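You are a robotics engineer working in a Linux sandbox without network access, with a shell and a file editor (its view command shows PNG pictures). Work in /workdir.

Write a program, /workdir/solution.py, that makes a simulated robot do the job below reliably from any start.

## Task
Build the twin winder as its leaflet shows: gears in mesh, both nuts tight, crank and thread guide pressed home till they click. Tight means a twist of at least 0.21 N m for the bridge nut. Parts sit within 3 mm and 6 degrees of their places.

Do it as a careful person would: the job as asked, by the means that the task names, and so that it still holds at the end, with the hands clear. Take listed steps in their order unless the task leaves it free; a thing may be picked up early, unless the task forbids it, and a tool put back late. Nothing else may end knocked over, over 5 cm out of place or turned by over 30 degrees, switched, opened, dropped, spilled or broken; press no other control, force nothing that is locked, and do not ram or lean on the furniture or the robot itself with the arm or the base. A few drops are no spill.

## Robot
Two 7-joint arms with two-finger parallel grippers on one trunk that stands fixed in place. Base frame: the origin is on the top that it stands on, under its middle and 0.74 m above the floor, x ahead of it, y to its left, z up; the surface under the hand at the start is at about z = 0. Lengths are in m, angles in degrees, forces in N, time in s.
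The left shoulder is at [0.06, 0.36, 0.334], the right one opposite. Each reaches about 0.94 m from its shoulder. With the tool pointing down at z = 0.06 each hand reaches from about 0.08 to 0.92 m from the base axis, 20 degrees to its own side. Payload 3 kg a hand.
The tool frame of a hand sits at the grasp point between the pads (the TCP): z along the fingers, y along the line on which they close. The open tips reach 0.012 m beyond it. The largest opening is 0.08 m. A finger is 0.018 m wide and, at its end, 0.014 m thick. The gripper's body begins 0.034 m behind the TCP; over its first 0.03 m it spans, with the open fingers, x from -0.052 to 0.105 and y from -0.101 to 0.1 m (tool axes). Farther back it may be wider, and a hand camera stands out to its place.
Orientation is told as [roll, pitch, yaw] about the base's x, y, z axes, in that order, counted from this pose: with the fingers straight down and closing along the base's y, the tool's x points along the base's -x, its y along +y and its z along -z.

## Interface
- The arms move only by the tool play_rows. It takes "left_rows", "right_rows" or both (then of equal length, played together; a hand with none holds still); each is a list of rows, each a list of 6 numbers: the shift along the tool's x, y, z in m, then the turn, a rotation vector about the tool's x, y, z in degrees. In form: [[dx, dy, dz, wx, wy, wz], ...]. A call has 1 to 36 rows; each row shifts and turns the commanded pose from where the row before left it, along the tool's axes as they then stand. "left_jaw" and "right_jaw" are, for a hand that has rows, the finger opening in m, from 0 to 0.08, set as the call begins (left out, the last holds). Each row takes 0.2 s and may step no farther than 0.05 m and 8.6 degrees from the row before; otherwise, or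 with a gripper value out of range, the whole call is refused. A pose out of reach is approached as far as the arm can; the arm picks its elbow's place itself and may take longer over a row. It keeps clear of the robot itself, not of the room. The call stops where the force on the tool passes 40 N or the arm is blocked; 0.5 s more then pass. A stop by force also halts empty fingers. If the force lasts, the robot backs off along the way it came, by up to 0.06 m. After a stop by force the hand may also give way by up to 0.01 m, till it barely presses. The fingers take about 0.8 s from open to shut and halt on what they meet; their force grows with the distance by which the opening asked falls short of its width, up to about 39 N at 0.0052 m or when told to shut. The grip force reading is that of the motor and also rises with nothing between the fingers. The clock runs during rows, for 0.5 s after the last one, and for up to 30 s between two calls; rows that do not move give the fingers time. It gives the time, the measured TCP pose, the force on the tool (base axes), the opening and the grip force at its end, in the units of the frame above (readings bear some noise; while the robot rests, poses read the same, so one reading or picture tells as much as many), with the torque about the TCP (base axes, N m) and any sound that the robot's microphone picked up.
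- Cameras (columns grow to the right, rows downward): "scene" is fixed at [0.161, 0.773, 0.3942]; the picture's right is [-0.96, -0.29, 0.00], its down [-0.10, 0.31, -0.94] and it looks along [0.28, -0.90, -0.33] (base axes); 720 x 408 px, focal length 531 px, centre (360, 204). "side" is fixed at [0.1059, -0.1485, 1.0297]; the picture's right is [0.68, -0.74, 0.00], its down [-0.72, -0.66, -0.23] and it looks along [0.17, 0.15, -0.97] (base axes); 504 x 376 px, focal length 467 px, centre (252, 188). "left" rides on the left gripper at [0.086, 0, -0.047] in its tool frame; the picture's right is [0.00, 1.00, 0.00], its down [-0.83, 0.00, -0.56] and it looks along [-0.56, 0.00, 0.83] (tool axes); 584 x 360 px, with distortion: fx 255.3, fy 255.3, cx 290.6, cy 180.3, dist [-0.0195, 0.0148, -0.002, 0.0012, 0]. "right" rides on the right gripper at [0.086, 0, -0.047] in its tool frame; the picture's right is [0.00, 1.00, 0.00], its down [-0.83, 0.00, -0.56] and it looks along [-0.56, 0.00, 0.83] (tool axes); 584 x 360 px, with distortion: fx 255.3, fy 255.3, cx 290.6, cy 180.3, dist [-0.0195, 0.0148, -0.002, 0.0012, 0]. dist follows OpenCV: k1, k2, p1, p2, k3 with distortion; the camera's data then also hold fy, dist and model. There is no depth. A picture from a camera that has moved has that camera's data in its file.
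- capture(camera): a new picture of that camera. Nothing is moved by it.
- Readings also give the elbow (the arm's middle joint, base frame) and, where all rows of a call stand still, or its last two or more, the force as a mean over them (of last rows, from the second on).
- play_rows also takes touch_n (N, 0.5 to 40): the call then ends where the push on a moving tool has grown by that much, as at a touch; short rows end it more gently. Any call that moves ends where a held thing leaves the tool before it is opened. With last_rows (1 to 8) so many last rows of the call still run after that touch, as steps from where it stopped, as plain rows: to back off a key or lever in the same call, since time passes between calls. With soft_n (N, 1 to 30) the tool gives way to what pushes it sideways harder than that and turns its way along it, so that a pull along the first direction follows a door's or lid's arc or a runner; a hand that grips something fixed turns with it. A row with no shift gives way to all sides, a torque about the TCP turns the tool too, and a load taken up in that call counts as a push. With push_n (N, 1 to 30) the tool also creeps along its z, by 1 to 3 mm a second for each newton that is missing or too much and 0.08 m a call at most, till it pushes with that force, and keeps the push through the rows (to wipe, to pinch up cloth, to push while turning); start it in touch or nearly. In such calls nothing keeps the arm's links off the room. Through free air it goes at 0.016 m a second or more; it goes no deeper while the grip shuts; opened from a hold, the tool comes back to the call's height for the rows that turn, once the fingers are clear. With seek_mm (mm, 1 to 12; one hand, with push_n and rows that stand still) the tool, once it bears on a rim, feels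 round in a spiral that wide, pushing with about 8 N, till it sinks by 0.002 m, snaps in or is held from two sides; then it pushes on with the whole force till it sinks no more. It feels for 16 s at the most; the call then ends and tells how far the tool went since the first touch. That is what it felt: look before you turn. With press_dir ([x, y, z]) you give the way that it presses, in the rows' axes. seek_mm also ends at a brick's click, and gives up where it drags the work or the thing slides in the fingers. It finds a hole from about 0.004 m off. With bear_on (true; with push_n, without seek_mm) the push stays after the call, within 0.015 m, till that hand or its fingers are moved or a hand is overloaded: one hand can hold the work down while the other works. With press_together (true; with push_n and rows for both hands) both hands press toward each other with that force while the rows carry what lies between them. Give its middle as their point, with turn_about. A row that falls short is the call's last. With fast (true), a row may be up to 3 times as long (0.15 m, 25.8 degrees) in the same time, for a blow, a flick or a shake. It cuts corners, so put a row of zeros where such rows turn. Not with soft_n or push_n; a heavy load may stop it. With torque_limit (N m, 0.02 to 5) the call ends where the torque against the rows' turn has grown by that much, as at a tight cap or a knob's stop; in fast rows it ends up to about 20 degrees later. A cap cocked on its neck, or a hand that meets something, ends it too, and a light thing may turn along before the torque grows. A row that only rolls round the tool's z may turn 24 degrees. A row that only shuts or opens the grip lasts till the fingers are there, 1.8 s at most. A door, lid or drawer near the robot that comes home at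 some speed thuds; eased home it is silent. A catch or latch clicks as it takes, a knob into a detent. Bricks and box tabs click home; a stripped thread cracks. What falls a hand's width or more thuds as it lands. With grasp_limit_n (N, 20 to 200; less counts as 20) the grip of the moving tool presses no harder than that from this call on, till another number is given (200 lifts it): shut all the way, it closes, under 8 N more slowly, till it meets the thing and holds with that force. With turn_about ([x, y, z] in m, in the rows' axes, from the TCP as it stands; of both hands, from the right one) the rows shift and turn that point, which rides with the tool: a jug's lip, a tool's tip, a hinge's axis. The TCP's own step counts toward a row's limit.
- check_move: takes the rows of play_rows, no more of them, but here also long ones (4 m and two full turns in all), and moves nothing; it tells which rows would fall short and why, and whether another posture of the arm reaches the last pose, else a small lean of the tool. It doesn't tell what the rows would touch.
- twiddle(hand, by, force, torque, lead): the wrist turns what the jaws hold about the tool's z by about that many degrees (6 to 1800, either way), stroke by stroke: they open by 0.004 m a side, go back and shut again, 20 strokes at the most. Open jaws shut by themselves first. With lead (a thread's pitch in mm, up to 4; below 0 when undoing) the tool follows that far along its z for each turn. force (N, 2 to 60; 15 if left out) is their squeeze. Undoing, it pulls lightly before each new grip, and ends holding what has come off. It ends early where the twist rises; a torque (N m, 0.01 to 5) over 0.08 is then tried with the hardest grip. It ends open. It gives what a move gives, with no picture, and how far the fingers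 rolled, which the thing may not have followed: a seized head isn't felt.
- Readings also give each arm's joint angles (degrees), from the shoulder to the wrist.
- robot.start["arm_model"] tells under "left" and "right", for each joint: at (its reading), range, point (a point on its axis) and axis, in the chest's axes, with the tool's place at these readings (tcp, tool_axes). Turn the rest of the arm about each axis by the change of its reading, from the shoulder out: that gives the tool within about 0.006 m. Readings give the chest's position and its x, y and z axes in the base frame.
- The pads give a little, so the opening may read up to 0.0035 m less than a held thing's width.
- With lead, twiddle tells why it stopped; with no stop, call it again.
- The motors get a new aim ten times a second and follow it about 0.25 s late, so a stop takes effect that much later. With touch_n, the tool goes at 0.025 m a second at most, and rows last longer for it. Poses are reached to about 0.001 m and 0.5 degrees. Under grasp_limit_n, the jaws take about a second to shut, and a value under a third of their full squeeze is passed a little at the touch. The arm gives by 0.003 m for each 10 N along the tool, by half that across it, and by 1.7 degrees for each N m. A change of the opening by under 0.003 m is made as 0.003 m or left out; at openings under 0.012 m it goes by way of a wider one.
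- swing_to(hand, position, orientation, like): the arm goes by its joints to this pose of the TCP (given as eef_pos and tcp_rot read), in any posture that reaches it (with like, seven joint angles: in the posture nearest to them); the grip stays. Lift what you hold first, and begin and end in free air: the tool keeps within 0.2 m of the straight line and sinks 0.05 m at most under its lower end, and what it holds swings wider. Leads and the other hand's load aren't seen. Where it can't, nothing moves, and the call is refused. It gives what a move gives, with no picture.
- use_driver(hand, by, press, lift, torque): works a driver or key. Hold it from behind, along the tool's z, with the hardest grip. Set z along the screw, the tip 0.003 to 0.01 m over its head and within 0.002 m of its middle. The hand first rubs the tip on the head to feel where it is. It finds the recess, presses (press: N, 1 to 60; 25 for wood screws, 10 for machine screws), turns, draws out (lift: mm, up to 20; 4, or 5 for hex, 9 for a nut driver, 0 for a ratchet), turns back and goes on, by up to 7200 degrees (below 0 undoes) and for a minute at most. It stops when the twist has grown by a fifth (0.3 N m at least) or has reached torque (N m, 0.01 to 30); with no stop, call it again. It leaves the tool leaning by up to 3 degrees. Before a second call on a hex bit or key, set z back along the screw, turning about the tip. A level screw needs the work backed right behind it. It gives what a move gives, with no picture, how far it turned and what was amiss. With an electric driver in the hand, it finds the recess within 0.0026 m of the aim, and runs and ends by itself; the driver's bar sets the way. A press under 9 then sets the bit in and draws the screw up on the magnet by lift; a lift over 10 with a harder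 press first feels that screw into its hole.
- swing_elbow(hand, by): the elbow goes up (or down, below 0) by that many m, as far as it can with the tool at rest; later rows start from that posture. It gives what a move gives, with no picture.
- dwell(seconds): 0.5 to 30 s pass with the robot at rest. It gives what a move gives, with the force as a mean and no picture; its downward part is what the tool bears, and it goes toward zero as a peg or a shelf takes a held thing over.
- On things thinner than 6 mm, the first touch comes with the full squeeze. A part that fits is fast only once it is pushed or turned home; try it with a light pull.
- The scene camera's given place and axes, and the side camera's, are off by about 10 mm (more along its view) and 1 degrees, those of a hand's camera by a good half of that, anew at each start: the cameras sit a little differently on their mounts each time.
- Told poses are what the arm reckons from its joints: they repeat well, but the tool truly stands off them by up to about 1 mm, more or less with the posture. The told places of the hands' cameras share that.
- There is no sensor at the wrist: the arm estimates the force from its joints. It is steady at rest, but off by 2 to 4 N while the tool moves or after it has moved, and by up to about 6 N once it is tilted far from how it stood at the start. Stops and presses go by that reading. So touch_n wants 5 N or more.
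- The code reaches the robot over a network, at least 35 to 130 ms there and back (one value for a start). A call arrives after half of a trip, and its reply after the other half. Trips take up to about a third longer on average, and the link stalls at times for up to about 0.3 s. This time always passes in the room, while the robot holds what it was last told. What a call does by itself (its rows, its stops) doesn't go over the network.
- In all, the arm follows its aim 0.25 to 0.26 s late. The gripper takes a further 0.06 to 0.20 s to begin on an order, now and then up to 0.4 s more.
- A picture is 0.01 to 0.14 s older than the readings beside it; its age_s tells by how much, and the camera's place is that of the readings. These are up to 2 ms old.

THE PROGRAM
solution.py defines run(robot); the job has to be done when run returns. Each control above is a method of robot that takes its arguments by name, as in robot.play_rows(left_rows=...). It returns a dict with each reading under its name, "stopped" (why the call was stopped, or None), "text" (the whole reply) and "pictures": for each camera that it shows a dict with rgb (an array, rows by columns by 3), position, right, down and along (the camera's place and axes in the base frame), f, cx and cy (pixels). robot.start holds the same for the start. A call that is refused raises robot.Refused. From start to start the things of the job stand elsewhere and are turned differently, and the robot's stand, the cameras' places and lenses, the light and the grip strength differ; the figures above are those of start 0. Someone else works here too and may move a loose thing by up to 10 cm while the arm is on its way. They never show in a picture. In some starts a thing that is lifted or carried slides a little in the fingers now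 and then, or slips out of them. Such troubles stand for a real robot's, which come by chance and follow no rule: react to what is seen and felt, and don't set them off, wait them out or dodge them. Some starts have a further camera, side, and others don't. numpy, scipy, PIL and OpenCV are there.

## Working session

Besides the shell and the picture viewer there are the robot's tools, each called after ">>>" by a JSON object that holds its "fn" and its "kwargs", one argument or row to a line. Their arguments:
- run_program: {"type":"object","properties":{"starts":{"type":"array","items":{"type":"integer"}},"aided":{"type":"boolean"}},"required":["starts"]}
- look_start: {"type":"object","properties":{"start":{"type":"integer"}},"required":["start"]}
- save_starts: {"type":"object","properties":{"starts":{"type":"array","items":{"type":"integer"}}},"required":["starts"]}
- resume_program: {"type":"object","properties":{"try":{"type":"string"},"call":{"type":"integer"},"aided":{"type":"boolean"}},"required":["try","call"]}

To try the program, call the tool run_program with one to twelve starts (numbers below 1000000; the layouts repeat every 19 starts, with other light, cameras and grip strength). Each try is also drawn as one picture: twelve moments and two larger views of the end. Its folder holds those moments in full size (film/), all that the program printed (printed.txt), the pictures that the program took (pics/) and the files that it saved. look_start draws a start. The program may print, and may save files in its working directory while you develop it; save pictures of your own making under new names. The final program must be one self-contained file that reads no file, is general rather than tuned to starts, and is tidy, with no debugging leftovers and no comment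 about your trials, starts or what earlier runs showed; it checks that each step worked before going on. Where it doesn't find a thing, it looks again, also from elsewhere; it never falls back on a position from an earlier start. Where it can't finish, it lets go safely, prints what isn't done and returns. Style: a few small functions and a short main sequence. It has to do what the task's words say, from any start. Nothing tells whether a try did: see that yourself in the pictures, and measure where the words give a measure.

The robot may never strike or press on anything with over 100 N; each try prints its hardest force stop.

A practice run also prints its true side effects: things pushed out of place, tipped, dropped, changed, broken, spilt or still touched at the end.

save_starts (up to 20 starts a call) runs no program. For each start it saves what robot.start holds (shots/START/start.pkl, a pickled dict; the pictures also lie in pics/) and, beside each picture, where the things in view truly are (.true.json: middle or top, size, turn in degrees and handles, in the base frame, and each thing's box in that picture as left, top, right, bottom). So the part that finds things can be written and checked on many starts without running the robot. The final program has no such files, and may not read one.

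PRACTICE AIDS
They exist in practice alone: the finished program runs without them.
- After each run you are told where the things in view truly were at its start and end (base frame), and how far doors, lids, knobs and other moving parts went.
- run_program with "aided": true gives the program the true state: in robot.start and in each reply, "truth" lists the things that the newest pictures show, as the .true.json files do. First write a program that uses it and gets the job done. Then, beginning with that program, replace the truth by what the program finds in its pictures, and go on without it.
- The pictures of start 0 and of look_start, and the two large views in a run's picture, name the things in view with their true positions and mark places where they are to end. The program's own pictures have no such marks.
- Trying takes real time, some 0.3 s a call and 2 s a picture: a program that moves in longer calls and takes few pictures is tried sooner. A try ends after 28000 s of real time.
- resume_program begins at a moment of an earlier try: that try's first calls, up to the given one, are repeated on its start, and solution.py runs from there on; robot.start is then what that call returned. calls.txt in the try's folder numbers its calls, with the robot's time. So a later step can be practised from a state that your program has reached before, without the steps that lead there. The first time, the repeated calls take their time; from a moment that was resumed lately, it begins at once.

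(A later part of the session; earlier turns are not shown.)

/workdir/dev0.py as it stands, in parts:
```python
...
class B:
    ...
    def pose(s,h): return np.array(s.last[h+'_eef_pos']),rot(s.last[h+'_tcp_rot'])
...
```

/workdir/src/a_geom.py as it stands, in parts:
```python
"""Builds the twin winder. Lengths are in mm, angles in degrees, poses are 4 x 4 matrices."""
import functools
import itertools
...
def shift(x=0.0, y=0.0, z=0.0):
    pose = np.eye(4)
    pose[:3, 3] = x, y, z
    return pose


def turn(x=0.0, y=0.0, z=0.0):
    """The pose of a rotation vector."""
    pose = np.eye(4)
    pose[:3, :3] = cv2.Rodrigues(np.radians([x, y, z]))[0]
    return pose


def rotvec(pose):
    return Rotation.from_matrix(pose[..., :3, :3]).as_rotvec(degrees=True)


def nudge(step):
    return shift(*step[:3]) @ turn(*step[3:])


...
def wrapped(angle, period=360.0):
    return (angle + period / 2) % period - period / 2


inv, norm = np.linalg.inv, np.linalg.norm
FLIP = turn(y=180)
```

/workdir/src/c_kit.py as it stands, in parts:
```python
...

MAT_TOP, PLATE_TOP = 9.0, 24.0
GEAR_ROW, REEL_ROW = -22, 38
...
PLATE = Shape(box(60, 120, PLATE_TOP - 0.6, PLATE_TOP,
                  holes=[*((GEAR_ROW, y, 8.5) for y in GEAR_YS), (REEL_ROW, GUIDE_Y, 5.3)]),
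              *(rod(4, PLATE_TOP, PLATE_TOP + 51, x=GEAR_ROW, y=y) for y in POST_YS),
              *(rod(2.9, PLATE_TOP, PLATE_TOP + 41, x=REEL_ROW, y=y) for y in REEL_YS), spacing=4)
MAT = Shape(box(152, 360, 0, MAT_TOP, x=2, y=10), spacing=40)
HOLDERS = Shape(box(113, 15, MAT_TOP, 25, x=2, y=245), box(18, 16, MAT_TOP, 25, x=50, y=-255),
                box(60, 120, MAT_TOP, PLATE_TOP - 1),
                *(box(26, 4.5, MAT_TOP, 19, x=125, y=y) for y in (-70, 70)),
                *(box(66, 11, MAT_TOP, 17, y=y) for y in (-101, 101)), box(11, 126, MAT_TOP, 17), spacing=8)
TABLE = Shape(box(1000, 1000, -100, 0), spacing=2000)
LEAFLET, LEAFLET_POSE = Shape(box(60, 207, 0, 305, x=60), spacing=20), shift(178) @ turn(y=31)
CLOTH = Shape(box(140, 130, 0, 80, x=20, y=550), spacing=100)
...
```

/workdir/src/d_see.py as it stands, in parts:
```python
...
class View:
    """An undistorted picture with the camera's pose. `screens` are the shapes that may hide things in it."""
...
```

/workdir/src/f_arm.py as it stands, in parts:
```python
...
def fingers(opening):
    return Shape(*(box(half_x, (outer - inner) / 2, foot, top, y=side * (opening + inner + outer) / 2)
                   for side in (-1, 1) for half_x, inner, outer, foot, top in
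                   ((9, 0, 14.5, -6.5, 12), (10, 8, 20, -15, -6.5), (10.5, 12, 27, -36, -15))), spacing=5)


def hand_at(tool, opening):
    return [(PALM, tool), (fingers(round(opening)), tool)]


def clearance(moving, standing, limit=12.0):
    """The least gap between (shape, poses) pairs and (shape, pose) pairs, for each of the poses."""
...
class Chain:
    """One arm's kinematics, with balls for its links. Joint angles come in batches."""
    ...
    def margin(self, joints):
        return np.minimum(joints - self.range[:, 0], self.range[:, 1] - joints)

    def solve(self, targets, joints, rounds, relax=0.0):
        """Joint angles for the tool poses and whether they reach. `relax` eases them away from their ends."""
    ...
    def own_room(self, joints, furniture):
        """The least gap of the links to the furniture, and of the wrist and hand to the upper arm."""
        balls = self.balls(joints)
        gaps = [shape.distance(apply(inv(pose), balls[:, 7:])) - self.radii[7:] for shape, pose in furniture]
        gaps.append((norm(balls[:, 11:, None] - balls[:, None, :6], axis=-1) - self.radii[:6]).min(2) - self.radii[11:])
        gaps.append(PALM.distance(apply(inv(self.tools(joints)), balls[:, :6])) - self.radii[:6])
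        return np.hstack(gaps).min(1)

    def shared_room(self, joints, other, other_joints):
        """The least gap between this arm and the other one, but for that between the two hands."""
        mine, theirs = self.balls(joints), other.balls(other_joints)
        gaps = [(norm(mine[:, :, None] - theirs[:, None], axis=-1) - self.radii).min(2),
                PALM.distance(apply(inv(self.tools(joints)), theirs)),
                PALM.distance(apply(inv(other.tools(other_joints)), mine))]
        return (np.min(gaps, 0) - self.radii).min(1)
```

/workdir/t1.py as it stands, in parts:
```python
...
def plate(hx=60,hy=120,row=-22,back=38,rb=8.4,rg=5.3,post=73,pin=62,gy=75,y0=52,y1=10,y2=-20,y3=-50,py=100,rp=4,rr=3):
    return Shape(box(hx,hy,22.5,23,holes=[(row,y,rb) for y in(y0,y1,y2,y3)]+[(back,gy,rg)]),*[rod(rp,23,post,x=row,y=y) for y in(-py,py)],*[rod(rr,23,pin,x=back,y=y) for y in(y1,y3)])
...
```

```bash
cd /workdir && cat src/d_see.py src/f_arm.py dv.py dev0.py t1.py solution.py
```

```text
# ---------------------------------------------------------------- seeing


class View:
    """An undistorted picture with the camera's pose. `screens` are the shapes that may hide things in it."""

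    def __init__(self, picture, mount_error):
        self.lens = np.array([[picture["f"], 0, picture["cx"]],
                              [0, picture.get("fy", picture["f"]), picture["cy"]], [0, 0, 1]])
        self.size = picture["rgb"].shape[1::-1]
        maps = cv2.initUndistortRectifyMap(self.lens, np.array(picture.get("dist", np.zeros(5)), float), None,
                                           self.lens, self.size, cv2.CV_32FC1)
        self.rgb = cv2.remap(np.ascontiguousarray(picture["rgb"]), *maps, cv2.INTER_CUBIC,
                             borderMode=cv2.BORDER_REPLICATE)
        self.log = np.log(cv2.GaussianBlur(self.rgb.astype(np.float32), (0, 0), 0.6) + 40)
        self.told = shift(*np.multiply(picture["position"], 1000))
        axes = np.transpose([picture["right"], picture["down"], picture["along"]])
        self.told[:3, :3] = Rotation.from_matrix(axes).as_matrix()
        self.pose = self.told @ mount_error
        self.screens = []

    def pixels(self, in_camera):
        return (in_camera @ self.lens.T)[..., :2] / np.maximum(in_camera[..., 2:], 1e-3)

    def project(self, points):
        return self.pixels(apply(inv(self.pose), points))

    def shows(self, points, screens=()):
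        pixels = self.project(points)
        shown = ((pixels > 4) & (pixels < np.subtract(self.size, 5))).all(-1)
        for shape, pose in [*self.screens, *screens]:
            local = apply(inv(pose), np.r_[points[shown], [self.pose[:3, 3]]])
            shown[shown] = ~shape.hides(local[:-1], local[-1])
        return shown


def sample(image, pixels):
    """Image values at an array of places that has two leading axes."""
    return cv2.remap(image, pixels.astype(np.float32), None, cv2.INTER_LINEAR, borderMode=cv2.BORDER_REPLICATE)


def outline_in(view, shape, pose, screens=()):
    """The shape's visible edge points (in its own frame), their pixels and their normals in the picture."""
    relative = inv(view.pose) @ pose
    points, tangents, outer = shape.contour(inv(relative)[:3, 3])
    shown = view.shows(apply(pose, points), screens)
    points, tangents = points[shown], tangents[shown]
    pixels = view.pixels(apply(relative, points))
    along = unit(view.pixels(apply(relative, points + 0.1 * tangents)) - pixels)
    return points, pixels, along[:, ::-1] * [1, -1], outer[shown]


def nearest_edges(view, pixels, normals, reach):
    """How far along each normal the best edge lies, and how clear it is."""
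    steps = np.arange(-reach - 1, reach + 1.1, 0.5)
    profile = sample(view.log, pixels[:, None] + steps[:, None] * normals[:, None])
    slope = norm(profile[:, 2:] - profile[:, :-2], axis=-1)
    before, peak, after = slope[:, :-2], slope[:, 1:-1], slope[:, 2:]
    clear = (peak >= before) * (peak > after) * peak ** 2 / (peak ** 2 + 0.08 ** 2)
    best = np.arange(len(pixels)), (clear * np.exp(-(steps[2:-2] / reach) ** 2)).argmax(1)
    between = 0.25 * (after - before)[best] / np.maximum((2 * peak - before - after)[best], 1e-6)
    return steps[2:-2][best[1]] + np.clip(between, -0.25, 0.25), clear[best]


def fit(shape, views, model, spread, reaches, screens=()):
    """Finds the numbers for which model(numbers, view), the shape's pose, lies on the pictures' edges.

    `spread` tells how far from zero each number is expected, `reaches` how far to look for edges in each round.
    """
    spread = np.array(spread, float)
    numbers = np.zeros(len(spread))
    for reach in reaches:
        slopes, misses, weights = [np.zeros((0, len(spread)))], [[]], [[]]
        for view in views:
            points, pixels, normals, _ = outline_in(view, shape, model(numbers, view), screens)
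            if len(points):
                varied = np.array([model(numbers + 0.01 * step, view) for step in np.eye(len(spread))])
                slopes.append(((view.project(apply(varied, points)) - pixels) * normals).sum(-1).T / 0.01)
                miss, clear = nearest_edges(view, pixels, normals, reach)
                misses.append(miss)
                weights.append(clear)
        slopes, misses, weights = map(np.concatenate, (slopes, misses, weights))
        step = np.zeros(len(spread))
        for tolerance in (reach, reach / 2, reach / 4, reach / 4):
            weighed = slopes.T * weights / (1 + ((misses - slopes @ step) / tolerance) ** 2) ** 2 / reach ** 2
            step = np.linalg.solve(weighed @ slopes + np.diag(spread ** -2), weighed @ misses - numbers / spread ** 2)
        numbers = numbers + step
    return numbers

# ---------------------------------------------------------------- the robot's body

SIDES = ("left", "right")
CAMERA_AT, CAMERA_ALONG = np.array([86.0, 0, -47]), np.array([-0.562, 0, 0.827])
PALM = Shape(box(22, 102, -50, -34), box(31, 104, -122, -44), box(12, 19, -74, -39, x=-41),
             box(19, 15, -82, -40, x=95), box(30, 7, -102, -62, x=55), rod(47, -290, -100),
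             box(45, 45, -165, -110, x=-22, y=22), spacing=14)
TRUNK = Shape(rod(52, 0, 80), box(102, 32, 76, 108, x=-25), box(35, 20, 100, 250, x=-25),
              box(60, 20, 250, 1000, x=-80), spacing=20)
FOOT = Shape(rod(76, 0, 145), box(95, 100, 0, 30, x=-60), box(80, 75, 0, 110, x=-55), rod(62, 145, 260), spacing=30)


@functools.cache
def fingers(opening):
    return Shape(*(box(half_x, (outer - inner) / 2, foot, top, y=side * (opening + inner + outer) / 2)
                   for side in (-1, 1) for half_x, inner, outer, foot, top in
                   ((9, 0, 14.5, -6.5, 12), (10, 8, 20, -15, -6.5), (10.5, 12, 27, -36, -15))), spacing=5)


def hand_at(tool, opening):
    return [(PALM, tool), (fingers(round(opening)), tool)]


def clearance(moving, standing, limit=12.0):
    """The least gap between (shape, poses) pairs and (shape, pose) pairs, for each of the poses."""
    least = np.full(len(moving[0][1]), limit)
    for (shape, poses), (other, pose) in itertools.product(moving, standing):
        relative = inv(pose) @ poses
        for first, second, way in ((shape, other, relative), (other, shape, inv(relative))):
            near = np.flatnonzero(second.distance(apply(way, first.middle[None]))[:, 0] < first.size + limit)
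            points = apply(way[near], first.points)
            index, at = np.nonzero(((points > second.low.min(0) - limit) & (points < second.high.max(0) + limit)).all(-1))
            np.minimum.at(least, near[index], second.distance(points[index, at]))
    return least


class Chain:
    """One arm's kinematics, with balls for its links. Joint angles come in batches."""

    def __init__(self, model, chest):
        self.at, self.range = np.array(model["at"]), np.array(model["range"])
        self.points = apply(chest, np.multiply(model["point"], 1000))
        self.axes = unit(np.array(model["axis"]) @ chest[:3, :3].T)
        self.cross = np.cross(self.axes[:, None], -np.eye(3))
        self.tool = shift(*np.multiply(model["tcp"], 1000))
        self.tool[:3, :3] = Rotation.from_matrix(np.transpose(model["tool_axes"])).as_matrix()
        self.tool = chest @ self.tool
        shoulder, _, upper, elbow, wrist = self.points[:5]
        forearm = self.axes[4] * ((elbow - wrist) @ self.axes[4])
        outward = self.axes[5] * np.sign(np.cross(self.tool[:3, 3] - wrist, self.tool[:3, 2]) @ self.axes[5])
        balls = [*((0, shoulder + k * self.axes[1], 68) for k in (-70, 0, 70)), (0, shoulder - [0, 0, 100], 75),
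                 *((2, shoulder + k * (upper - shoulder), 68) for k in (0.35, 0.6, 0.85)),
                 *((2, elbow + k * self.axes[3], 62) for k in (-55, 55)),
                 *((4, wrist + k * forearm, 60) for k in (0.85, 0.65)),
                 *((4, wrist + k * forearm + out * outward, 50) for k, out in ((0.45, 35), (0.22, 75), (0, 80), (0, 0))),
                 *((6, self.tool[:3, 3] - back * self.tool[:3, 2], 52) for back in (245, 170))]
        self.links, self.centres, self.radii = map(np.array, zip(*balls))
        self.foot = shift(*shoulder[:2])

    def motions(self, joints):
        """How each link has moved from where the model shows it."""
        angles = np.radians(joints - self.at)[..., None, None]
        moves = np.zeros((*joints.shape, 4, 4))
        moves[..., :3, :3] = np.eye(3) + np.sin(angles) * self.cross + (1 - np.cos(angles)) * (self.cross @ self.cross)
        moves[..., :3, 3] = self.points - (moves[..., :3, :3] @ self.points[..., None])[..., 0]
        moves[..., 3, 3] = 1
        for i in range(1, 7):
            moves[:, i] = moves[:, i - 1] @ moves[:, i]
        return moves

    def balls(self, joints):
        return apply(self.motions(joints)[:, self.links], self.centres[:, None])[:, :, 0]

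    def margin(self, joints):
        return np.minimum(joints - self.range[:, 0], self.range[:, 1] - joints)

    def solve(self, targets, joints, rounds, relax=0.0):
        """Joint angles for the tool poses and whether they reach. `relax` eases them away from their ends."""
        for i in range(rounds):
            moves = self.motions(joints)
            tool = moves[:, 6] @ self.tool
            miss = np.c_[(targets - tool)[:, :3, 3] / 300, np.radians(rotvec(targets @ np.swapaxes(tool * (np.arange(4) < 3), 1, 2)))]
            axes = (moves[..., :3, :3] @ self.axes[..., None])[..., 0]
            levers = tool[:, None, :3, 3] - apply(moves, self.points[:, None])[:, :, 0]
            slopes = np.concatenate([np.cross(axes, levers) / 300, axes], -1)
            ease = np.exp((self.range[:, 0] - joints) / 12) - np.exp((joints - self.range[:, 1]) / 12)
            free = np.clip(self.margin(joints) / 25, 0.02, 1)[..., None] ** 2
            ease = (ease - joints * [0, 0, 0.002, 0, 0, 0, 0])[..., None] * relax * (i < rounds - 5)
            jacobian = np.swapaxes(slopes, 1, 2)
            push = np.linalg.solve(jacobian @ (free * slopes) + 0.0003 * np.eye(6), miss[..., None] - jacobian @ ease)
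            step = np.degrees((ease + free * slopes @ push)[..., 0])
            joints = np.clip(joints + step / np.maximum(1, abs(step).max(1, keepdims=True) / 30),
                             self.range[:, 0] + 2, self.range[:, 1] - 2)
        return joints, norm(miss, axis=1) < 0.004

    def seeds(self, targets):
        """A spread of postures that face the targets, as starting points for solve."""
        postures = np.array([[0, 10, 0, 130, 0, 40, 0], [0, 20, 0, 110, 70, 50, 0], [0, 20, 0, 110, -70, 50, 0],
                             *([0, lean, a, 155, b, 55, 0] for a in (-70, 70) for lean, b in ((45, -1.2 * a), (-45, 1.2 * a)))], float)
        joints = np.tile(postures, (len(targets), 1))
        targets = np.repeat(targets, len(postures), 0)

        def bearing(poses):
            return np.degrees(np.arctan2(*(poses[:, 1::-1, 3] - self.points[0, 1::-1]).T))

        joints[:, 0] = wrapped((bearing(targets) - bearing(self.motions(joints)[:, 6] @ self.tool)) * self.axes[0, 2])
        rest = inv(self.motions(joints)[:, 6] @ self.tool) @ targets
        roll = np.degrees(np.arctan2(rest[:, 1, 0] - rest[:, 0, 1], rest[:, 0, 0] + rest[:, 1, 1]))
        middle = self.range[6].mean()
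        joints[:, 6] = middle + wrapped(roll * (self.axes[6] @ self.tool[:3, 2]) - middle)
        return np.clip(joints, *self.range.T).reshape(-1, len(postures), 7)

    def tools(self, joints):
        return self.motions(joints)[:, 6] @ self.tool

    def own_room(self, joints, furniture):
        """The least gap of the links to the furniture, and of the wrist and hand to the upper arm."""
        balls = self.balls(joints)
        gaps = [shape.distance(apply(inv(pose), balls[:, 7:])) - self.radii[7:] for shape, pose in furniture]
        gaps.append((norm(balls[:, 11:, None] - balls[:, None, :6], axis=-1) - self.radii[:6]).min(2) - self.radii[11:])
        gaps.append(PALM.distance(apply(inv(self.tools(joints)), balls[:, :6])) - self.radii[:6])
        return np.hstack(gaps).min(1)

    def shared_room(self, joints, other, other_joints):
        """The least gap between this arm and the other one, but for that between the two hands."""
        mine, theirs = self.balls(joints), other.balls(other_joints)
        gaps = [(norm(mine[:, :, None] - theirs[:, None], axis=-1) - self.radii).min(2),
                PALM.distance(apply(inv(self.tools(joints)), theirs)),
                PALM.distance(apply(inv(other.tools(other_joints)), mine))]
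        return (np.min(gaps, 0) - self.radii).min(1)
import glob,pickle,time,json,sys
exec(''.join(open(f).read() for f in sorted(glob.glob('/workdir/src/*.py'))))
from dev0 import loadpics,sheet,rect,proj
np.set_printoptions(precision=2,suppress=True,linewidth=170)
def overlay(view,items,centre=None,half=45,k=5,screens=()):
    if centre is None: x0=y0=0; im=view.rgb
    else:
        c=view.project(np.array([centre],float))[0]; x0,y0=int(c[0])-half,int(c[1])-half
        im=cv2.warpAffine(view.rgb,np.float32([[1,0,-x0],[0,1,-y0]]),(2*half,2*half))
    im=cv2.resize(im,None,fx=k,fy=k,interpolation=cv2.INTER_CUBIC)
    for shape,pose in items:
        for u,v in outline_in(view,shape,pose,screens)[1]:
            cv2.circle(im,(int(round((u-x0+.5)*k-.5)),int(round((v-y0+.5)*k-.5))),1 if k>2 else 0,(0,255,255),-1)
    return im
def edgescore(shape,views,pose):
    s=[]
    for v in views:
        _,px,n,_=outline_in(v,shape,pose)
        if len(px):
            g=norm(sample(v.log,(px+.6*n)[None])-sample(v.log,(px-.6*n)[None]),axis=-1)[0]; s.append(np.sqrt(g))
    return np.concatenate(s).mean()
import numpy as np, cv2, pickle, time
from scipy.spatial.transform import Rotation as Rot
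R0=np.diag([-1.,1,-1])
def rot(rpy): return Rot.from_euler('xyz',rpy,degrees=True).as_matrix()@R0
def ray(pic,u,v):
    K=np.array([[pic['f'],0,pic['cx']],[0,pic.get('fy',pic['f']),pic['cy']],[0,0,1]])
    x,y=cv2.undistortPoints(np.array([[[u,v]]],float),K,np.array(pic.get('dist',np.zeros(5)),float))[0,0]
    return np.array(pic['along'])+x*np.array(pic['right'])+y*np.array(pic['down'])
def hit(pic,u,v,ax,val):
    d=ray(pic,u,v); p=np.array(pic['position']); return p+d*(val-p[ax])/d[ax]
class B:
    def __init__(s,robot): s.r=robot; s.last=robot.start; s.n=0; s.pics=[]
    def pose(s,h): return np.array(s.last[h+'_eef_pos']),rot(s.last[h+'_tcp_rot'])
    def rows(s,p0,Ra,p1,Rb,step=.04,turn=8):
        w=Rot.from_matrix(Ra.T@Rb).as_rotvec(degrees=True)
        n=int(max(1,np.ceil(np.linalg.norm(p1-p0)/step),np.ceil(np.linalg.norm(w)/turn)))
        out=[];R=Ra
        for i in range(n):
            out.append([float(x) for x in (*(R.T@(p1-p0)/n),*(w/n))]); R=R@Rot.from_rotvec(w/n,degrees=True).as_matrix()
        return out
    def go(s,h,p,R=None,step=.04,**kw):
        p0,Ra=s.pose(h); R=Ra if R is None else R
        rows=s.rows(p0,Ra,np.array(p,float),R,step)
        if 'jaw' in kw: kw[h+'_jaw']=kw.pop('jaw')
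        while rows:
            s.last=s.r.play_rows(**{h+'_rows':rows[:36]},**kw); rows=rows[36:]
            if s.last['stopped']: print('STOP',s.last['stopped']); break
        q,Q=s.pose(h)
        print(h,'go',np.round(p,4),'err mm',np.round((q-p)*1000,1),'deg',np.round(Rot.from_matrix(Q@R.T).as_rotvec(degrees=True),2),'F',s.last[h+'_force'],'t',s.last['time'],'gap',s.last[h+'_finger_gap'],s.last[h+'_joint angles'])
        return s.last
    def cap(s,c,tag=''):
        r=s.r.capture(camera=c); p=r['pictures'][c]; p['read']={k:v for k,v in r.items() if k not in('pictures',)}; p['last']={k:v for k,v in s.last.items() if k not in('pictures',)}; p['cam']=c;p['tag']=tag
        s.pics.append(p); return p
    def save(s): pickle.dump(s.pics,open('pics.pkl','wb'))
CAM=np.array([.086,0,-.047]); ALONG=np.array([-.5617,0,.8273])
def view(target,dist,yaw,pitch,roll=0):
    R=rot([roll,pitch,yaw]); c=np.array(target)-R@ALONG*dist
    return c-R@CAM,R
def sheet(ims,cols,path,scale=1):
    from PIL import Image
    ims=[cv2.resize(np.ascontiguousarray(i),None,fx=scale,fy=scale,interpolation=cv2.INTER_CUBIC if scale>1 else cv2.INTER_AREA) for i in ims]
    while len(ims)%cols: ims.append(np.zeros_like(ims[0]))
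    Image.fromarray(np.vstack([np.hstack(ims[i:i+cols]) for i in range(0,len(ims),cols)])).save(path)
def loadpics(run):
    import glob,json,os
    from PIL import Image
    out=[]
    for f in sorted(glob.glob(run+'/pics/*.png'),key=lambda f:(int(os.path.basename(f).split('_')[0]),f)):
        p={k:(np.array(v) if isinstance(v,list) else v) for k,v in json.load(open(f[:-4]+'.json')).items()}
        p['rgb']=np.array(Image.open(f).convert('RGB')); n=os.path.basename(f)[:-4]; p['call']=int(n.split('_')[0]); p['cam']=n.split('_')[1]; out.append(p)
    return out
def proj(pic,X):
    X=np.array(X,float); sh=X.shape[:-1]
    c=(X.reshape(-1,3)-pic['position'])@np.array([pic['right'],pic['down'],pic['along']]).T
    x,y=c[:,0]/c[:,2],c[:,1]/c[:,2]; k1,k2,p1,p2,k3=pic.get('dist',np.zeros(5)); r=x*x+y*y; g=1+k1*r+k2*r*r+k3*r**3
    return np.stack([(x*g+2*p1*x*y+p2*(r+2*x*x))*pic['f']+pic['cx'],(y*g+p1*(r+2*y*y)+2*p2*x*y)*pic.get('fy',pic['f'])+pic['cy']],-1).reshape(*sh,2)
def rect(pic,o,a,b,ar,br,k=4,grid=10):
    "rectify onto plane o+a*s+b*t ; s right, t down; mm"
    s=np.arange(ar[0],ar[1],1/k);t=np.arange(br[0],br[1],1/k)
    X=np.array(o)+s[None,:,None]*np.array(a)/1000+t[:,None,None]*np.array(b)/1000
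    uv=proj(pic,X).astype(np.float32); im=cv2.remap(pic['rgb'],uv[...,0],uv[...,1],cv2.INTER_CUBIC)
    if grid:
        g=im.copy()
        for v in range(-1000,1000,grid):
            cv2.line(g,(int((v-ar[0])*k),0),(int((v-ar[0])*k),9999),(0,255,255),1); cv2.line(g,(0,int((v-br[0])*k)),(9999,int((v-br[0])*k)),(0,255,255),1)
        im=cv2.addWeighted(im,.65,g,.35,0)
        for v in range(-1000,1000,grid*2):
            cv2.putText(im,str(v),(int((v-ar[0])*k)+1,12),0,.4,(0,0,255),1); cv2.putText(im,str(v),(0,int((v-br[0])*k)-1),0,.4,(0,0,255),1)
    return im
from dv import *
P=pickle.load(open('runs/004_start0/pics.pkl','rb'))[:57]
def plate(hx=60,hy=120,row=-22,back=38,rb=8.4,rg=5.3,post=73,pin=62,gy=75,y0=52,y1=10,y2=-20,y3=-50,py=100,rp=4,rr=3):
    return Shape(box(hx,hy,22.5,23,holes=[(row,y,rb) for y in(y0,y1,y2,y3)]+[(back,gy,rg)]),*[rod(rp,23,post,x=row,y=y) for y in(-py,py)],*[rod(rr,23,pin,x=back,y=y) for y in(y1,y3)])
S=plate(); out={}
for h,x0 in(('left',[-2,3.5,18,0,0,0]),('right',[-1.7,1.8,-6,0,0,0])):
    E=nudge(np.array(x0,float)); T=shift(339,-20,0)
    for it in range(2):
        V=[View(p,E) for p in P if p['cam']==h and p['tag']=='plate']
        t=time.time(); x=fit(S,V,lambda x,v:v.pose@inv(nudge(x[:6]))@inv(v.pose)@T@nudge(x[6:]),[10,10,10,1,1,1,10,10,10,1,1,3],[12,8,5,3,2,2,1.5] if it==0 else [2,1.5])
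        E=E@nudge(x[:6]); T=T@nudge(x[6:])
    print(h,time.time()-t,E[:3,3],rotvec(E),T[:3,3],rotvec(T))
    V=[View(p,E) for p in P if p['cam']==h and p['tag']=='plate']
    for v in V: print('   ',fit(S,[v],lambda x,v:T@nudge(x),[2,2,2,.3,.3,.3],[3,2,1.5]))
    out[h]=E,T
    import inspect
    d={k:p.default for k,p in inspect.signature(plate).parameters.items()}
    r={}
    for k in d:
        vals=d[k]+np.arange(-1.5,1.6,.25)*(2 if k in('post','pin') else .4); r[k]=round(float(vals[np.argmax([edgescore(plate(**{k:a}),V,T) for a in vals])]),2)
    print(r)
pickle.dump(out,open('cal004.pkl','wb'))
sheet([overlay(V[i],[(S,T)],k=1.4) for i in(1,8)],2,'v/a.png')
import sys
sys.path.insert(0,'/workdir')
from dv import *
import contextlib
def pose(r,h):
    T=shift(*np.array(r[h+'_eef_pos'])*1000); T[:3,:3]=Rotation.from_euler('xyz',r[h+'_tcp_rot'],degrees=True).as_matrix(); return T@FLIP
def run(robot):
  with open('log.txt','w') as f, contextlib.redirect_stdout(f):
    d=robot.start; chest=shift(*np.array(d['chest position'])*1000)
    C={h:Chain(d['arm_model'][h],chest) for h in SIDES}
    F=[(TRUNK,np.eye(4)),(FOOT,C['right'].foot),(FOOT,C['left'].foot),(TABLE,np.eye(4))]
    last=[d]
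    def sw(h,T):
        c=C[h]; o='left' if h=='right' else 'right'
        s=c.seeds(T[None])[0]; q,ok=c.solve(np.repeat(T[None],len(s),0),s,25,.5)
        r=np.minimum(c.own_room(q,F),c.shared_room(q,C[o],np.array([last[0][o+'_joint angles']])))
        sc=np.where(ok&(r>0),np.minimum(c.margin(q).min(1),20)-.01*abs(q[:,2]),-9); q=q[sc.argmax()]
        t=time.time()
        try:
            r=robot.swing_to(hand=h,position=(T[:3,3]/1000).tolist(),orientation=Rotation.from_matrix((T@FLIP)[:3,:3]).as_euler('xyz',degrees=True).tolist(),like=q.tolist()); last[0]=r
            print(h,T[:3,3],int(sc.max()),q.astype(int),np.array(r[h+'_joint angles']).astype(int),r['stopped'],r['time'],round(time.time()-t,1),(inv(T)@pose(r,h))[:3,3])
        except robot.Refused as e: print(h,T[:3,3],int(sc.max()),q.astype(int),e,round(time.time()-t,1))
    def rows(h,rs,T,**k):
        t=time.time(); r=robot.play_rows(**{h+'_rows':rs},**k); last[0]=r; E=inv(T)@pose(r,h)
        print('  rows',len(rs),rs[0],E[:3,3],rotvec(E),r[h+'_force'],r['stopped'],r['time'],round(time.time()-t,1),np.array(r[h+'_joint angles']).astype(int))
    sw('left',shift(220,790,300)@turn(z=70)@FLIP)
    for x,y,a in[(400,-300,170),(190,259,150),(75,121,180),(318,-20,30)]:
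        T=shift(x,y,170)@turn(z=a)@FLIP; sw('right',T)
        rows('right',[[0,0,.025,0,0,0]]*3,T); rows('right',[[0,0,-.025,0,0,0]]*3,T)
    for i in range(3): rows('right',[[0,0,0,0,0,0]],T)
    for s in(1,1,1,1,-1,-1,-1,-1): rows('right',[[s*.0003,0,0,0,0,0]],T)
    for s in(1,1,-1,-1): rows('right',[[0,s*.001,0,0,0,0]],T)
    for s in(1,1,-1,-1): rows('right',[[0,0,0,s*.3,0,s*.3]],T)
    for s in(1,1,1,1): rows('right',[[0,0,.002,0,0,0]]*3,T)
    sw('right',shift(220,-790,300)@turn(z=-70)@FLIP)
    sw('left',shift(250,-400,170)@turn(z=-70)@FLIP)
    T=shift(160,0,200)@turn(z=180)@FLIP; sw('left',T)
    rows('left',[[0,0,.03,0,0,0]]*5,T)
    print(robot.check_move(left_rows=[[-.002,0,0,0,0,0]]*30)['text'])
    robot.capture(camera='left')
    rows('left',[[0,0,-.03,0,0,0]]*5,T)
    sw('left',shift(600,-20,150)@turn(z=0)@FLIP)
```

View /workdir/start0/pics/000_side.png

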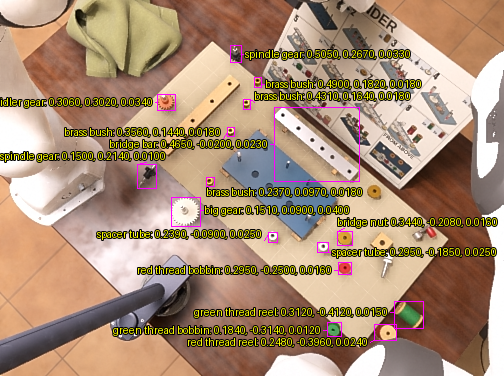

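```bash
cd /workdir && python3 -c "
import json,glob,pickle
d=pickle.load(open('shots/0/start.pkl','rb'))
print(d.keys()); print(d['arm_model']['left']['range'])
f=glob.glob('shots/0/pics/*side*.true.json')+glob.glob('shots/0/*side*.true.json'); print(f)
t=json.load(open(f[0])); print(json.dumps(t)[:2500])
"; ls shots/0 shots/0/pics
```

```text
dict_keys(['stopped', 'text', 'time', 'left_eef_pos', 'left_tcp_rot', 'left_force', 'left_wrist_torque', 'left_finger_gap', 'left_gripper_force', 'left_joint angles', 'left_elbow', 'right_eef_pos', 'right_tcp_rot', 'right_force', 'right_wrist_torque', 'right_finger_gap', 'right_gripper_force', 'right_joint angles', 'right_elbow', 'chest position', 'chest axes', 'pictures', 'arm_model'])
[[-164.0, 164.0], [-99.0, 99.0], [-164.0, 164.0], [6.0, 174.0], [-164.0, 164.0], [-33.0, 179.0], [-209.0, 119.0]]
['shots/0/pics/000_side.true.json']
{"time_s": 0.0, "things": [{"name": "brass bush", "centre": [0.237, 0.097, 0.018], "size": [0.016, 0.016, 0.018], "yaw": -170.0, "tilt": 0, "foot_top_z": [0.009, 0.027], "box": [206, 177, 214, 186]}, {"name": "brass bush", "centre": [0.356, 0.144, 0.018], "size": [0.016, 0.016, 0.018], "yaw": -28.0, "tilt": 0, "foot_top_z": [0.009, 0.027], "box": [227, 127, 234, 136]}, {"name": "brass bush", "centre": [0.49, 0.182, 0.018], "size": [0.016, 0.016, 0.018], "yaw": -140.0, "tilt": 0, "foot_top_z": [0.009, 0.027], "box": [254, 77, 261, 87]}, {"name": "brass bush", "centre": [0.431, 0.164, 0.018], "size": [0.016, 0.016, 0.018], "yaw": 70.0, "tilt": 0, "foot_top_z": [0.009, 0.027], "box": [243, 99, 250, 109]}, {"name": "big gear", "centre": [0.151, 0.09, 0.04], "size": [0.063, 0.063, 0.08], "yaw": 75.0, "tilt": 0, "foot_top_z": [0.0, 0.08], "box": [171, 197, 200, 226]}, {"name": "spindle gear", "centre": [0.15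, 0.214, 0.01], "size": [0.027, 0.027, 0.065], "yaw": 135.0, "tilt": 104, "foot_top_z": [-0.014, 0.035], "box": [137, 164, 156, 188]}, {"name": "idler gear", "centre": [0.306, 0.302, 0.034], "size": [0.039, 0.039, 0.05], "yaw": 12.0, "tilt": 0, "foot_top_z": [0.009, 0.059], "box": [157, 94, 175, 110]}, {"name": "spindle gear", "centre": [0.505, 0.267, 0.033], "size": [0.027, 0.027, 0.065], "yaw": -168.0, "tilt": 0, "foot_top_z": [0.0, 0.065], "box": [230, 45, 241, 62]}, {"name": "bridge bar", "centre": [0.465, -0.02, 0.023], "size": [0.228, 0.032, 0.008], "yaw": -90.0, "tilt": 0, "foot_top_z": [0.019, 0.027], "box": [274, 107, 359, 181]}, {"name": "spacer tube", "centre": [0.239, -0.09, 0.025], "size": [0.018, 0.018, 0.032], "yaw": 31.0, "tilt": 0, "foot_top_z": [0.009, 0.041], "box": [268, 232, 277, 242]}, {"name": "red thread bobbin", "centre": [0.295, -0.25, 0.016], "size": [0.025, 0.025, 0.013], "yaw": -90.0, "tilt": 0, "foot_top_z": [0.009, 0.022], "box": [338, 262, 351, 274]}, {"name": "red thread reel", "centre": [0.248, -0.396, 0.024], "size": [0.032, 0.032, 0.048], "yaw": 43.0, "tilt": 0, "foot_top_z": [0.0, 0.048], "box": [374, 324, 396, 340]}, {"name": "spacer tube", "centre": [0.295, -0.185, 0.025], "size": [0.018, 0.018, 0.032], "yaw": -90.0, "tilt": 0, "foot_top_z": [0.009, 0.041], "box": [317, 242, 328, 252]}, {"name": "green thread bobbin", "centre": [0.184, -0.314, 0.012], "size": [0.025, 0.025, 0.013], "yaw": 102.0, "tilt": 36, "foot_top_z": [-0.002, 0.027], "box": [327, 322, 341, 336]}, {"name": "green thread reel", "centre": [0.312, -0.412
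shots/0:
pics
start.pkl

shots/0/pics:
000_left.json
000_left.png
000_left.true.json
000_right.json
000_right.png
000_right.true.json
000_scene.json
000_scene.png
000_scene.true.json
000_side.json
000_side.png
000_side.true.json
```

```bash
cd /workdir && cat > src/g_robot.py <<'EOF'

# ---------------------------------------------------------------- driving one arm


class Setback(Exception):
    """A step did not work out as planned."""


class Arm:
    """An arm's readings and moves. `aim` is the pose last commanded, `load` the part in its fingers."""

    def __init__(self, robot, side):
        self.robot, self.side, self.mount_error, self.load = robot, side, np.eye(4), None
        chest = shift(*np.multiply(robot.start["chest position"], 1000))
        chest[:3, :3] = Rotation.from_matrix(np.transpose(robot.start["chest axes"])).as_matrix()
        self.chain = Chain(robot.start["arm_model"][side], chest)
        self.outward = np.sign(self.chain.foot[1, 3])
        self.rest = np.array([70 * self.outward, 0, 0, 120, 0, 60, 0])
        self.read(robot.start)

    def read(self, reply, aim=None):
        self.reply, self.joints = reply, np.array(reply[f"{self.side}_joint angles"])
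        self.gap, self.force = reply[f"{self.side}_finger_gap"] * 1000, np.array(reply[f"{self.side}_force"])
        self.tool = shift(*np.multiply(reply[f"{self.side}_eef_pos"], 1000))
        self.tool[:3, :3] = Rotation.from_euler("xyz", reply[f"{self.side}_tcp_rot"], degrees=True).as_matrix()
        self.tool = self.tool @ FLIP
        self.aim = self.tool if aim is None or reply["stopped"] else aim
        return reply

    def move(self, target, step=30.0, jaw=None, wait=0, **options):
        """Goes straight to the pose, by at most `step` a row, and waits there for so many rows."""
        way = inv(self.aim) @ target
        count = int(max(norm(way[:3, 3]) / step, norm(rotvec(way)) / 8)) + 1
        spin = rotvec(way) / count
        rows = [[*(turn(*-i * spin)[:3, :3] @ way[:3, 3] / count / 1000), *spin] for i in range(count)]
        options[f"{self.side}_rows"] = np.r_[rows, np.zeros((wait, 6))].tolist()
        if jaw is not None:
            options[f"{self.side}_jaw"] = float(np.clip(jaw, 0, 80)) / 1000
        return self.read(self.robot.play_rows(**options), None if "push_n" in options else target)

    def swing(self, joints):
        target = self.chain.tools(joints[None])[0]
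        angles = Rotation.from_matrix((target @ FLIP)[:3, :3]).as_euler("xyz", degrees=True)
        return self.read(self.robot.swing_to(hand=self.side, position=(target[:3, 3] / 1000).tolist(),
                                             orientation=angles.tolist(), like=joints.tolist()), target)

    def view(self):
        view = View(self.robot.capture(camera=self.side)["pictures"][self.side], self.mount_error)
        view.screens.append((fingers(round(self.gap)), self.tool))
        return view
EOF
cat > src/h_bench.py <<'EOF'

# ---------------------------------------------------------------- the bench: what stands where, and how to get about


class Bench:
    """Both arms and all that is known about the things in front of them."""

    def __init__(self, robot):
        self.robot, self.arms = robot, [Arm(robot, side) for side in SIDES]
        self.arms[0].other, self.arms[1].other = self.arms[::-1]
        self.plate, self.parts = None, []

    def furniture(self):
        body = [(TABLE, np.eye(4)), (TRUNK, np.eye(4)), *((FOOT, arm.chain.foot) for arm in self.arms)]
        return body if self.plate is None else [*body, (LEAFLET, self.plate @ LEAFLET_POSE), (CLOTH, self.plate)]

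    def things(self, *but):
        kit = [] if self.plate is None else [(shape, self.plate) for shape in (MAT, HOLDERS, PLATE)]
        return kit + [(part.shape, part.pose) for part in self.parts if part.pose is not None and part not in but]

    def room(self, arm, joints, other_joints):
        return np.minimum(arm.chain.own_room(joints, self.furniture()),
                          arm.chain.shared_room(joints, arm.other.chain, np.atleast_2d(other_joints)))

    def postures(self, arm, paths, other_joints):
        """For each path of tool poses: how awkward it is at best, and the postures at its start and end."""
        seeds = arm.chain.seeds(paths[:, -1])
        chosen, costs = [seeds.reshape(-1, 7)], []
        for poses in np.repeat(paths, seeds.shape[1], 0).swapaxes(0, 1)[::-1]:
            joints, reached = arm.chain.solve(poses, chosen[-1], *((9, 0) if costs else (22, 0.15)))
            room = self.room(arm, joints, other_joints)
            strain = (10 / arm.chain.margin(joints).min(1)) ** 2 + (10 / np.maximum(room, 1)) ** 2
            costs.append(np.where(reached & (room > 2), strain + abs(joints[:, [2, 4]]).sum(1) / 150, np.inf))
            chosen.append(joints)
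        costs = np.max(costs, 0).reshape(seeds.shape[:2])
        best = np.arange(len(paths)), costs.argmin(1)
        return costs[best], chosen[-1].reshape(seeds.shape)[best], chosen[1].reshape(seeds.shape)[best]

    def is_free(self, arm, start, end):
        """Whether the arm and its load keep clear of everything between two postures."""
        joints = np.linspace(start, end, 24)[1:-1]
        tools = arm.chain.tools(joints)
        moving = hand_at(tools, arm.gap) + ([(arm.load.shape, tools @ arm.load.in_hand)] if arm.load else [])
        standing = self.furniture() + self.things(arm.load) + hand_at(arm.other.tool, arm.other.gap)
        return self.room(arm, joints, arm.other.joints).min() > 0 and clearance(moving, standing).min() > 5

    def travel(self, arm, joints):
        """Swings to the posture, by way of another one if need be."""
        if abs(joints - arm.joints).max() < 0.3:
            return
        halfway = (arm.joints + joints) / 2
        raised = [np.array([q[0] + q[2], lean, 0, 115 - lean, 0, 65, halfway[6]])
                  for lean in (0, 15, -15) for q in (halfway, joints, arm.joints, 0 * joints)]
        for route in [[joints], *([via, joints] for via in raised)]:
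            if all(self.is_free(arm, *leg) for leg in zip([arm.joints, *route], route)):
                try:
                    if not any(arm.swing(posture)["stopped"] for posture in route):
                        return
                except self.robot.Refused as refusal:
                    log("refused", refusal)
        raise Setback(f"the {arm.side} arm found no way")

    def go_best(self, arm, paths, costs=0.0):
        """Travels to the start of the best of the paths and tells which it is."""
        strain, joints, _ = self.postures(arm, paths, arm.other.joints)
        best = np.argmin(strain + costs)
        if not np.isfinite((strain + costs)[best]):
            raise Setback(f"out of the {arm.side} arm's reach")
        self.travel(arm, joints[best])
        return best

    def park(self, arm):
        self.travel(arm, arm.rest)

    def view(self, arm):
        view = arm.view()
        view.screens += self.furniture()[1:4] + hand_at(arm.other.tool, arm.other.gap)
        return view

    def look(self, arm, point, distance, bearing, slant=34):
        """A view of the point, as nearly as can be towards that bearing and at that slant from straight down."""
        offsets = np.array(list(itertools.product(range(-180, 180, 20), (0, -15, 15, -30))))
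        tools = np.array([turn(z=bearing + yaw) @ turn(y=34 - slant + pitch) @ FLIP for yaw, pitch in offsets])
        tools = shift(*point) @ tools @ shift(*-CAMERA_AT - distance * CAMERA_ALONG)
        standing = [*self.furniture(), (TABLE, shift(z=PARTS_TOP)), *hand_at(arm.other.tool, arm.other.gap)]
        free = clearance(hand_at(tools, arm.gap), standing, 20) >= 20
        self.go_best(arm, tools[:, None], np.where(free, norm(offsets / [20, 12], axis=1), np.inf))
        return self.view(arm)
EOF
cat > src/i_survey.py <<'EOF'

# ---------------------------------------------------------------- finding the plate and the parts


def blue_patch(view):
    """The mask of the largest blue area."""
    red, _, blue = cv2.split(view.log)
    blueness = blue - red - np.median(blue - red)
    mask = ndimage.binary_opening(blueness > 0.6 * np.percentile(blueness, 99), iterations=2)
    labels, _ = ndimage.label(mask)
    return ndimage.binary_fill_holes(labels == np.bincount(labels[mask], minlength=2)[1:].argmax() + 1)


def rough_plate(view):
    """Where the blue patch puts the plate, or None if it has not the plate's size."""
    rows, columns = np.nonzero(blue_patch(view))
    rays = np.c_[columns, rows, np.ones(len(rows))] @ inv(view.lens).T @ view.pose[:3, :3].T
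    points = view.pose[:3, 3] + rays * (PLATE_TOP - view.pose[2, 3]) / rays[:, 2:]
    centre, sides, angle = cv2.minAreaRect(points[:, :2].astype(np.float32))
    log("rough", centre, sides, angle)
    if np.allclose(sorted(sides), (120, 240), atol=40):
        return shift(*centre) @ turn(z=wrapped(angle + 90 * (sides[0] > sides[1]), 180))
    return None


def find_plate(bench):
    for (x, y), arm in itertools.product(((330, 0), (330, 200), (500, 0), (500, 200)), bench.arms):
        bench.park(arm.other)
        bench.plate = rough_plate(bench.look(arm, (x, y * arm.outward, 0), 450, -60 * arm.outward))
        if bench.plate is not None:
            return
    raise Setback("the base plate is not to be seen")


def fit_mount(bench, arm, views, reaches):
    """Corrects the camera's mount and the plate's pose until they agree with the views."""
    for view in views:
        view.pose = view.told @ arm.mount_error
    found = fit(PLATE, views, lambda x, view: view.pose @ inv(view.pose @ nudge(x[:6])) @ bench.plate @ nudge(x[6:]),
                [5, 5, 15, 0.7, 0.7, 0.7, 20, 20, 1, 0.2, 0.2, 3], reaches)
    arm.mount_error, bench.plate = arm.mount_error @ nudge(found[:6]), bench.plate @ nudge(found[6:])
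    for view in views:
        view.pose = view.told @ arm.mount_error


def calibrate(bench, arm):
    """Learns how the arm's camera sits on its mount from views of the plate."""
    views = [bench.look(arm, bench.plate[:3, 3], distance, bearing * arm.outward, slant) for bearing, distance, slant in
             ((-160, 250, 34), (-110, 330, 50), (-70, 230, 20), (-20, 260, 34), (30, 230, 25), (70, 260, 40))]
    patches = [copy.copy(view) for view in views]
    for patch in patches:
        patch.log = cv2.GaussianBlur(np.dstack(3 * [blue_patch(patch)]).astype(np.float32), (0, 0), 1)
    fit_mount(bench, arm, patches, [40, 30, 20, 12, 8])
    fit_mount(bench, arm, views, [10, 8, 5, 3, 2, 2, 1.5])
    return views


def tour(bench, arm):
    """Views of the table from all round, as far as this arm gives them."""
    views = []
    for x, y, bearing in ((-130, -100, -150), (-170, -250, -130), (60, -250, -70), (100, 0, -30), (110, 250, 10),
                          (20, 330, 90), (-60, 400, 170), (-150, 200, -170), (-60, 170, -100)):
        point = (bench.plate[0, 3] + x, bench.plate[1, 3] / 2 + y * arm.outward - 30, 0)
        with contextlib.suppress(Setback):
            views.append(bench.look(arm, point, 310, bearing * arm.outward))
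    return views
EOF
sed -i 's/^import functools/import contextlib\nimport copy\nimport functools/' src/a_geom.py
sed -i 's/^MAT_TOP, PLATE_TOP = 9.0, 24.0/MAT_TOP, PLATE_TOP, PARTS_TOP = 9.0, 24.0, 100.0/' src/c_kit.py
cat >> dv.py <<'EOF'
_logf=None
def log(*a):
    global _logf
    import os
    if '/runs/' in os.getcwd():
        if _logf is None or _logf.name!=os.getcwd()+'/log.txt': _logf=open(os.getcwd()+'/log.txt','a')
        print(*a,file=_logf,flush=True)
    else: print(*a)
def P(T): return np.r_[T[:3,3],rotvec(T)].round(2)
EOF
cat > solution.py <<'EOF'
import sys
sys.path.insert(0,'/workdir')
from dv import *
def run(robot):
    t=time.time()
    b=Bench(robot); find_plate(b); out={}
    for arm in b.arms:
        b.park(arm.other)
        v=calibrate(b,arm); log(arm.side,P(arm.mount_error),P(b.plate),arm.reply['time'],time.time()-t)
        v+=tour(b,arm); log(len(v),arm.reply['time'],time.time()-t)
        out[arm.side]=(arm.mount_error,b.plate,[dict(rgb=x.rgb,lens=x.lens,told=x.told,screens=[p for s,p in x.screens]) for x in v])
    pickle.dump(out,open('survey.pkl','wb'))
EOF
cat > fake.py <<'EOF'
"offline stand-in for the robot: kinematics only"
from dv import *
class Fake:
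    class Refused(Exception): pass
    def __init__(s,n=0):
        s.start=pickle.load(open(f'/workdir/shots/{n}/start.pkl','rb')); s.r=dict(s.start); s.verbose=True
        s.C={h:Arm(s,h).chain for h in SIDES}
    def set(s,h,q):
        T=s.C[h].tools(np.array([q]))[0]; s.r=dict(s.r); s.r[h+'_joint angles']=list(q); s.r[h+'_eef_pos']=T[:3,3]/1000
        s.r[h+'_tcp_rot']=Rotation.from_matrix((T@FLIP)[:3,:3]).as_euler('xyz',degrees=True); return s.r
    def swing_to(s,hand,position,orientation,like):
        if s.verbose: print('swing',hand,(np.array(position)*1000).astype(int),np.array(orientation).astype(int),np.array(like).astype(int))
        return s.set(hand,like)
    def capture(s,camera): return s.start
EOF
cat > t5.py <<'EOF'
from fake import *
b=Bench(Fake(0)); t=time.time()
b.park(b.arms[1]); b.look(b.arms[0],(330,0,0),450,-60)
b.plate=shift(290,-120)
for arm in b.arms:
    b.park(arm.other)
    [b.look(arm, b.plate[:3, 3], distance, bearing * arm.outward, slant) for bearing, distance, slant in
             ((-160, 250, 34), (-110, 330, 50), (-70, 230, 20), (-20, 260, 34), (30, 230, 25), (70, 260, 40))]
    print('tour'); print(len(tour(b,arm)),time.time()-t)
EOF
python3 t5.py
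```

```text
swing right [ 246 -871  322] [  0   0 -69] [-70   0   0 120   0  60   0]
swing left [246 144 325] [  0   0 -59] [ 49 -50   0 162   0  67 -10]
swing left [ 341 -101  159] [   0    0 -160] [  58   13    0  129    0   37 -101]
swing left [343  28 189] [   0  -16 -109] [ 48  -6   0 152  28  30 -86]
swing left [ 287 -113  149] [  0  13 -69] [ 64  18   0 121  -1  54  -4]
swing left [233 -99 168] [  0   0 -20] [ 69   5   0 138   0  35  49]
swing left [ 272 -130  148] [ 0  9 29] [ 63  13   1 130  14  35  82]
swing left [ 263 -192  160] [ 0 -6 69] [  11   48   68  110  -53   66 -186]
tour
swing left [ 236 -145  209] [   0    0 -150] [ 70   7   0 128   0  43 -79]
swing left [ 209 -233  179] [   0  -14 -129] [ 70  19   3 119  20  34 -71]
swing left [ 242 -162  355] [   0    0 -108] [ 70   0   0 115   0  65 -37]
swing left [ 319 -257  209] [  0   0 -69] [67 28  0 97  0 54 -2]
swing left [313 -45 209] [  0   0 -30] [ 58  -1   0 140   0  41  28]
swing left [313 144 209] [ 0  0 10] [103 -60 -68 160 -59  68  93]
swing left [310 151 209] [ 0  0 90] [ 102  -63  -68  161  -61   71 -185]
swing left [367 285 179] [  0 -14 170] [  14  -16   -1  159    0   51 -177]
swing left [277  85 179] [  0 -14 170] [  50  -12   -2  156   11   48 -150]
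swing left [235 110 225] [  0  14 -99] [ 61 -27  -1 161 -12  58 -32]
9 2.496218681335449
swing left [ 246 -151  322] [  0   0 -69] [ 70   0   0 120   0  60   0]
swing right [ 361 -180  140] [  0 -15 140] [101 -56 -89 156 -58  54 -75]
swing right [ 391 -240  189] [  0 -16 130] [ 85 -58 -79 155 -49  61 -78]Traceback (most recent call last):
  File "/workdir/t5.py", line 7, in <module>
    [b.look(arm, b.plate[:3, 3], distance, bearing * arm.outward, slant) for bearing, distance, slant in
     ~~~~~~^^^^^^^^^^^^^^^^^^^^^^^^^^^^^^^^^^^^^^^^^^^^^^^^^^^^^^^^^^^^^
  File "<string>", line 576, in look
  File "<string>", line 557, in go_best
dv.Setback: out of the right arm's reach
```

```bash
cd /workdir && sed -i 's/self.rest = np.array(\[70 \* self.outward, 0/self.rest = np.array([70 * self.outward * round(self.chain.axes[0, 2]), 0/' src/g_robot.py && sed -i 's/norm(offsets \/ \[20, 12\], axis=1)/norm(offsets \/ [40, 25], axis=1)/; s/abs(joints\[:, \[2, 4\]\]).sum(1) \/ 150/abs(joints[:, [2, 4]]).sum(1) \/ 100/' src/h_bench.py && python3 t5.py
```

```text
swing right [ 246 -871  322] [  0   0 -69] [-70   0   0 120   0  60   0]
swing left [291  66 357] [  0  15 -60] [ 52 -22   0 135  -1  81  -6]
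swing left [ 341 -101  159] [   0    0 -160] [  58   13    0  129    0   37 -101]
swing left [343  28 189] [   0  -16 -109] [ 48  -6   0 152  28  30 -86]
swing left [ 287 -113  149] [  0  13 -69] [ 64  18   0 121  -1  54  -4]
swing left [233 -99 168] [  0   0 -20] [ 69   5   0 138   0  35  49]
swing left [ 272 -130  148] [ 0  9 29] [ 63  13   1 130  14  35  82]
swing left [ 316 -192  160] [  0  -6 110] [  62   25    2  108   -2   51 -183]
tour
swing left [ 236 -145  209] [   0    0 -150] [ 70   7   0 128   0  43 -79]
swing left [ 209 -233  179] [   0  -14 -129] [ 70  19   3 119  20  34 -71]
swing left [ 242 -162  355] [   0    0 -108] [ 70   0   0 115   0  65 -37]
swing left [ 319 -257  209] [  0   0 -69] [67 28  0 97  0 54 -2]
swing left [313 -45 209] [  0   0 -30] [ 58  -1   0 140   0  41  28]
swing left [369 154 225] [ 0 14 10] [ 32 -14  -2 150  10  56  33]
swing left [399 133 179] [  0 -15 130] [  37   -1   -1  143   -4   52 -191]
swing left [367 285 179] [  0 -14 170] [  14  -16   -1  159    0   51 -177]
swing left [277  85 179] [  0 -14 170] [  50  -12   -2  156   11   48 -150]
swing left [235 110 225] [  0  14 -99] [ 61 -27  -1 161 -12  58 -32]
9 2.4807918071746826
swing left [246 871 322] [ 0  0 70] [-70   0   0 120   0  60   0]
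swing right [ 341 -138  159] [  0   0 160] [  38  -13    0  163    0   29 -121]
swing right [ 391 -240  189] [  0 -15 130] [  15  -15   -1  158   19   45 -130]
swing right [ 287 -126  149] [ 0 13 70] [ 47 -10   0 160  -7  43 -16]
swing right [ 276 -124  177] [ 0 14 20] [ 44 -16   0 160   8  50  18]
swing right [ 308 -123  148] [  0  24 -10] [ 39  -5  -2 154  22  49  29]
swing right [329 -10 135] [   0  -21 -110] [  51   11    2  133   -7   55 -190]
tour
swing right [236 -34 209] [  0   0 150] [ 61 -19   0 159   0  39 -88]
swing right [176  92 209] [  0   0 130] [ 75  -2   0 142   0  40 -54]
swing right [319  77 209] [ 0  0 70] [ 59   3   0 134   0  42 -10]
swing right [ 363 -105  225] [ 0 14 29] [ 38  -8   0 143   2  60   7]
swing right [ 369 -334  225] [ 0 14 -9] [  2 -24   0 158   4  60  10]
swing right [ 447 -395  179] [   0  -14 -170] [  -5   -4    1  147   -4   52 -190]
swing right [ 367 -514  179] [  0 -14 170] [ -21  -12   -4  155   -6   51 -190]
swing right [ 229 -183  179] [   0  -15 -130] [ 102  -59  -66  167  -50   76 -143]
swing right [ 360 -307  179] [  0 -15 160] [   6  -19    0  162    8   50 -159]
9 5.409581184387207
```

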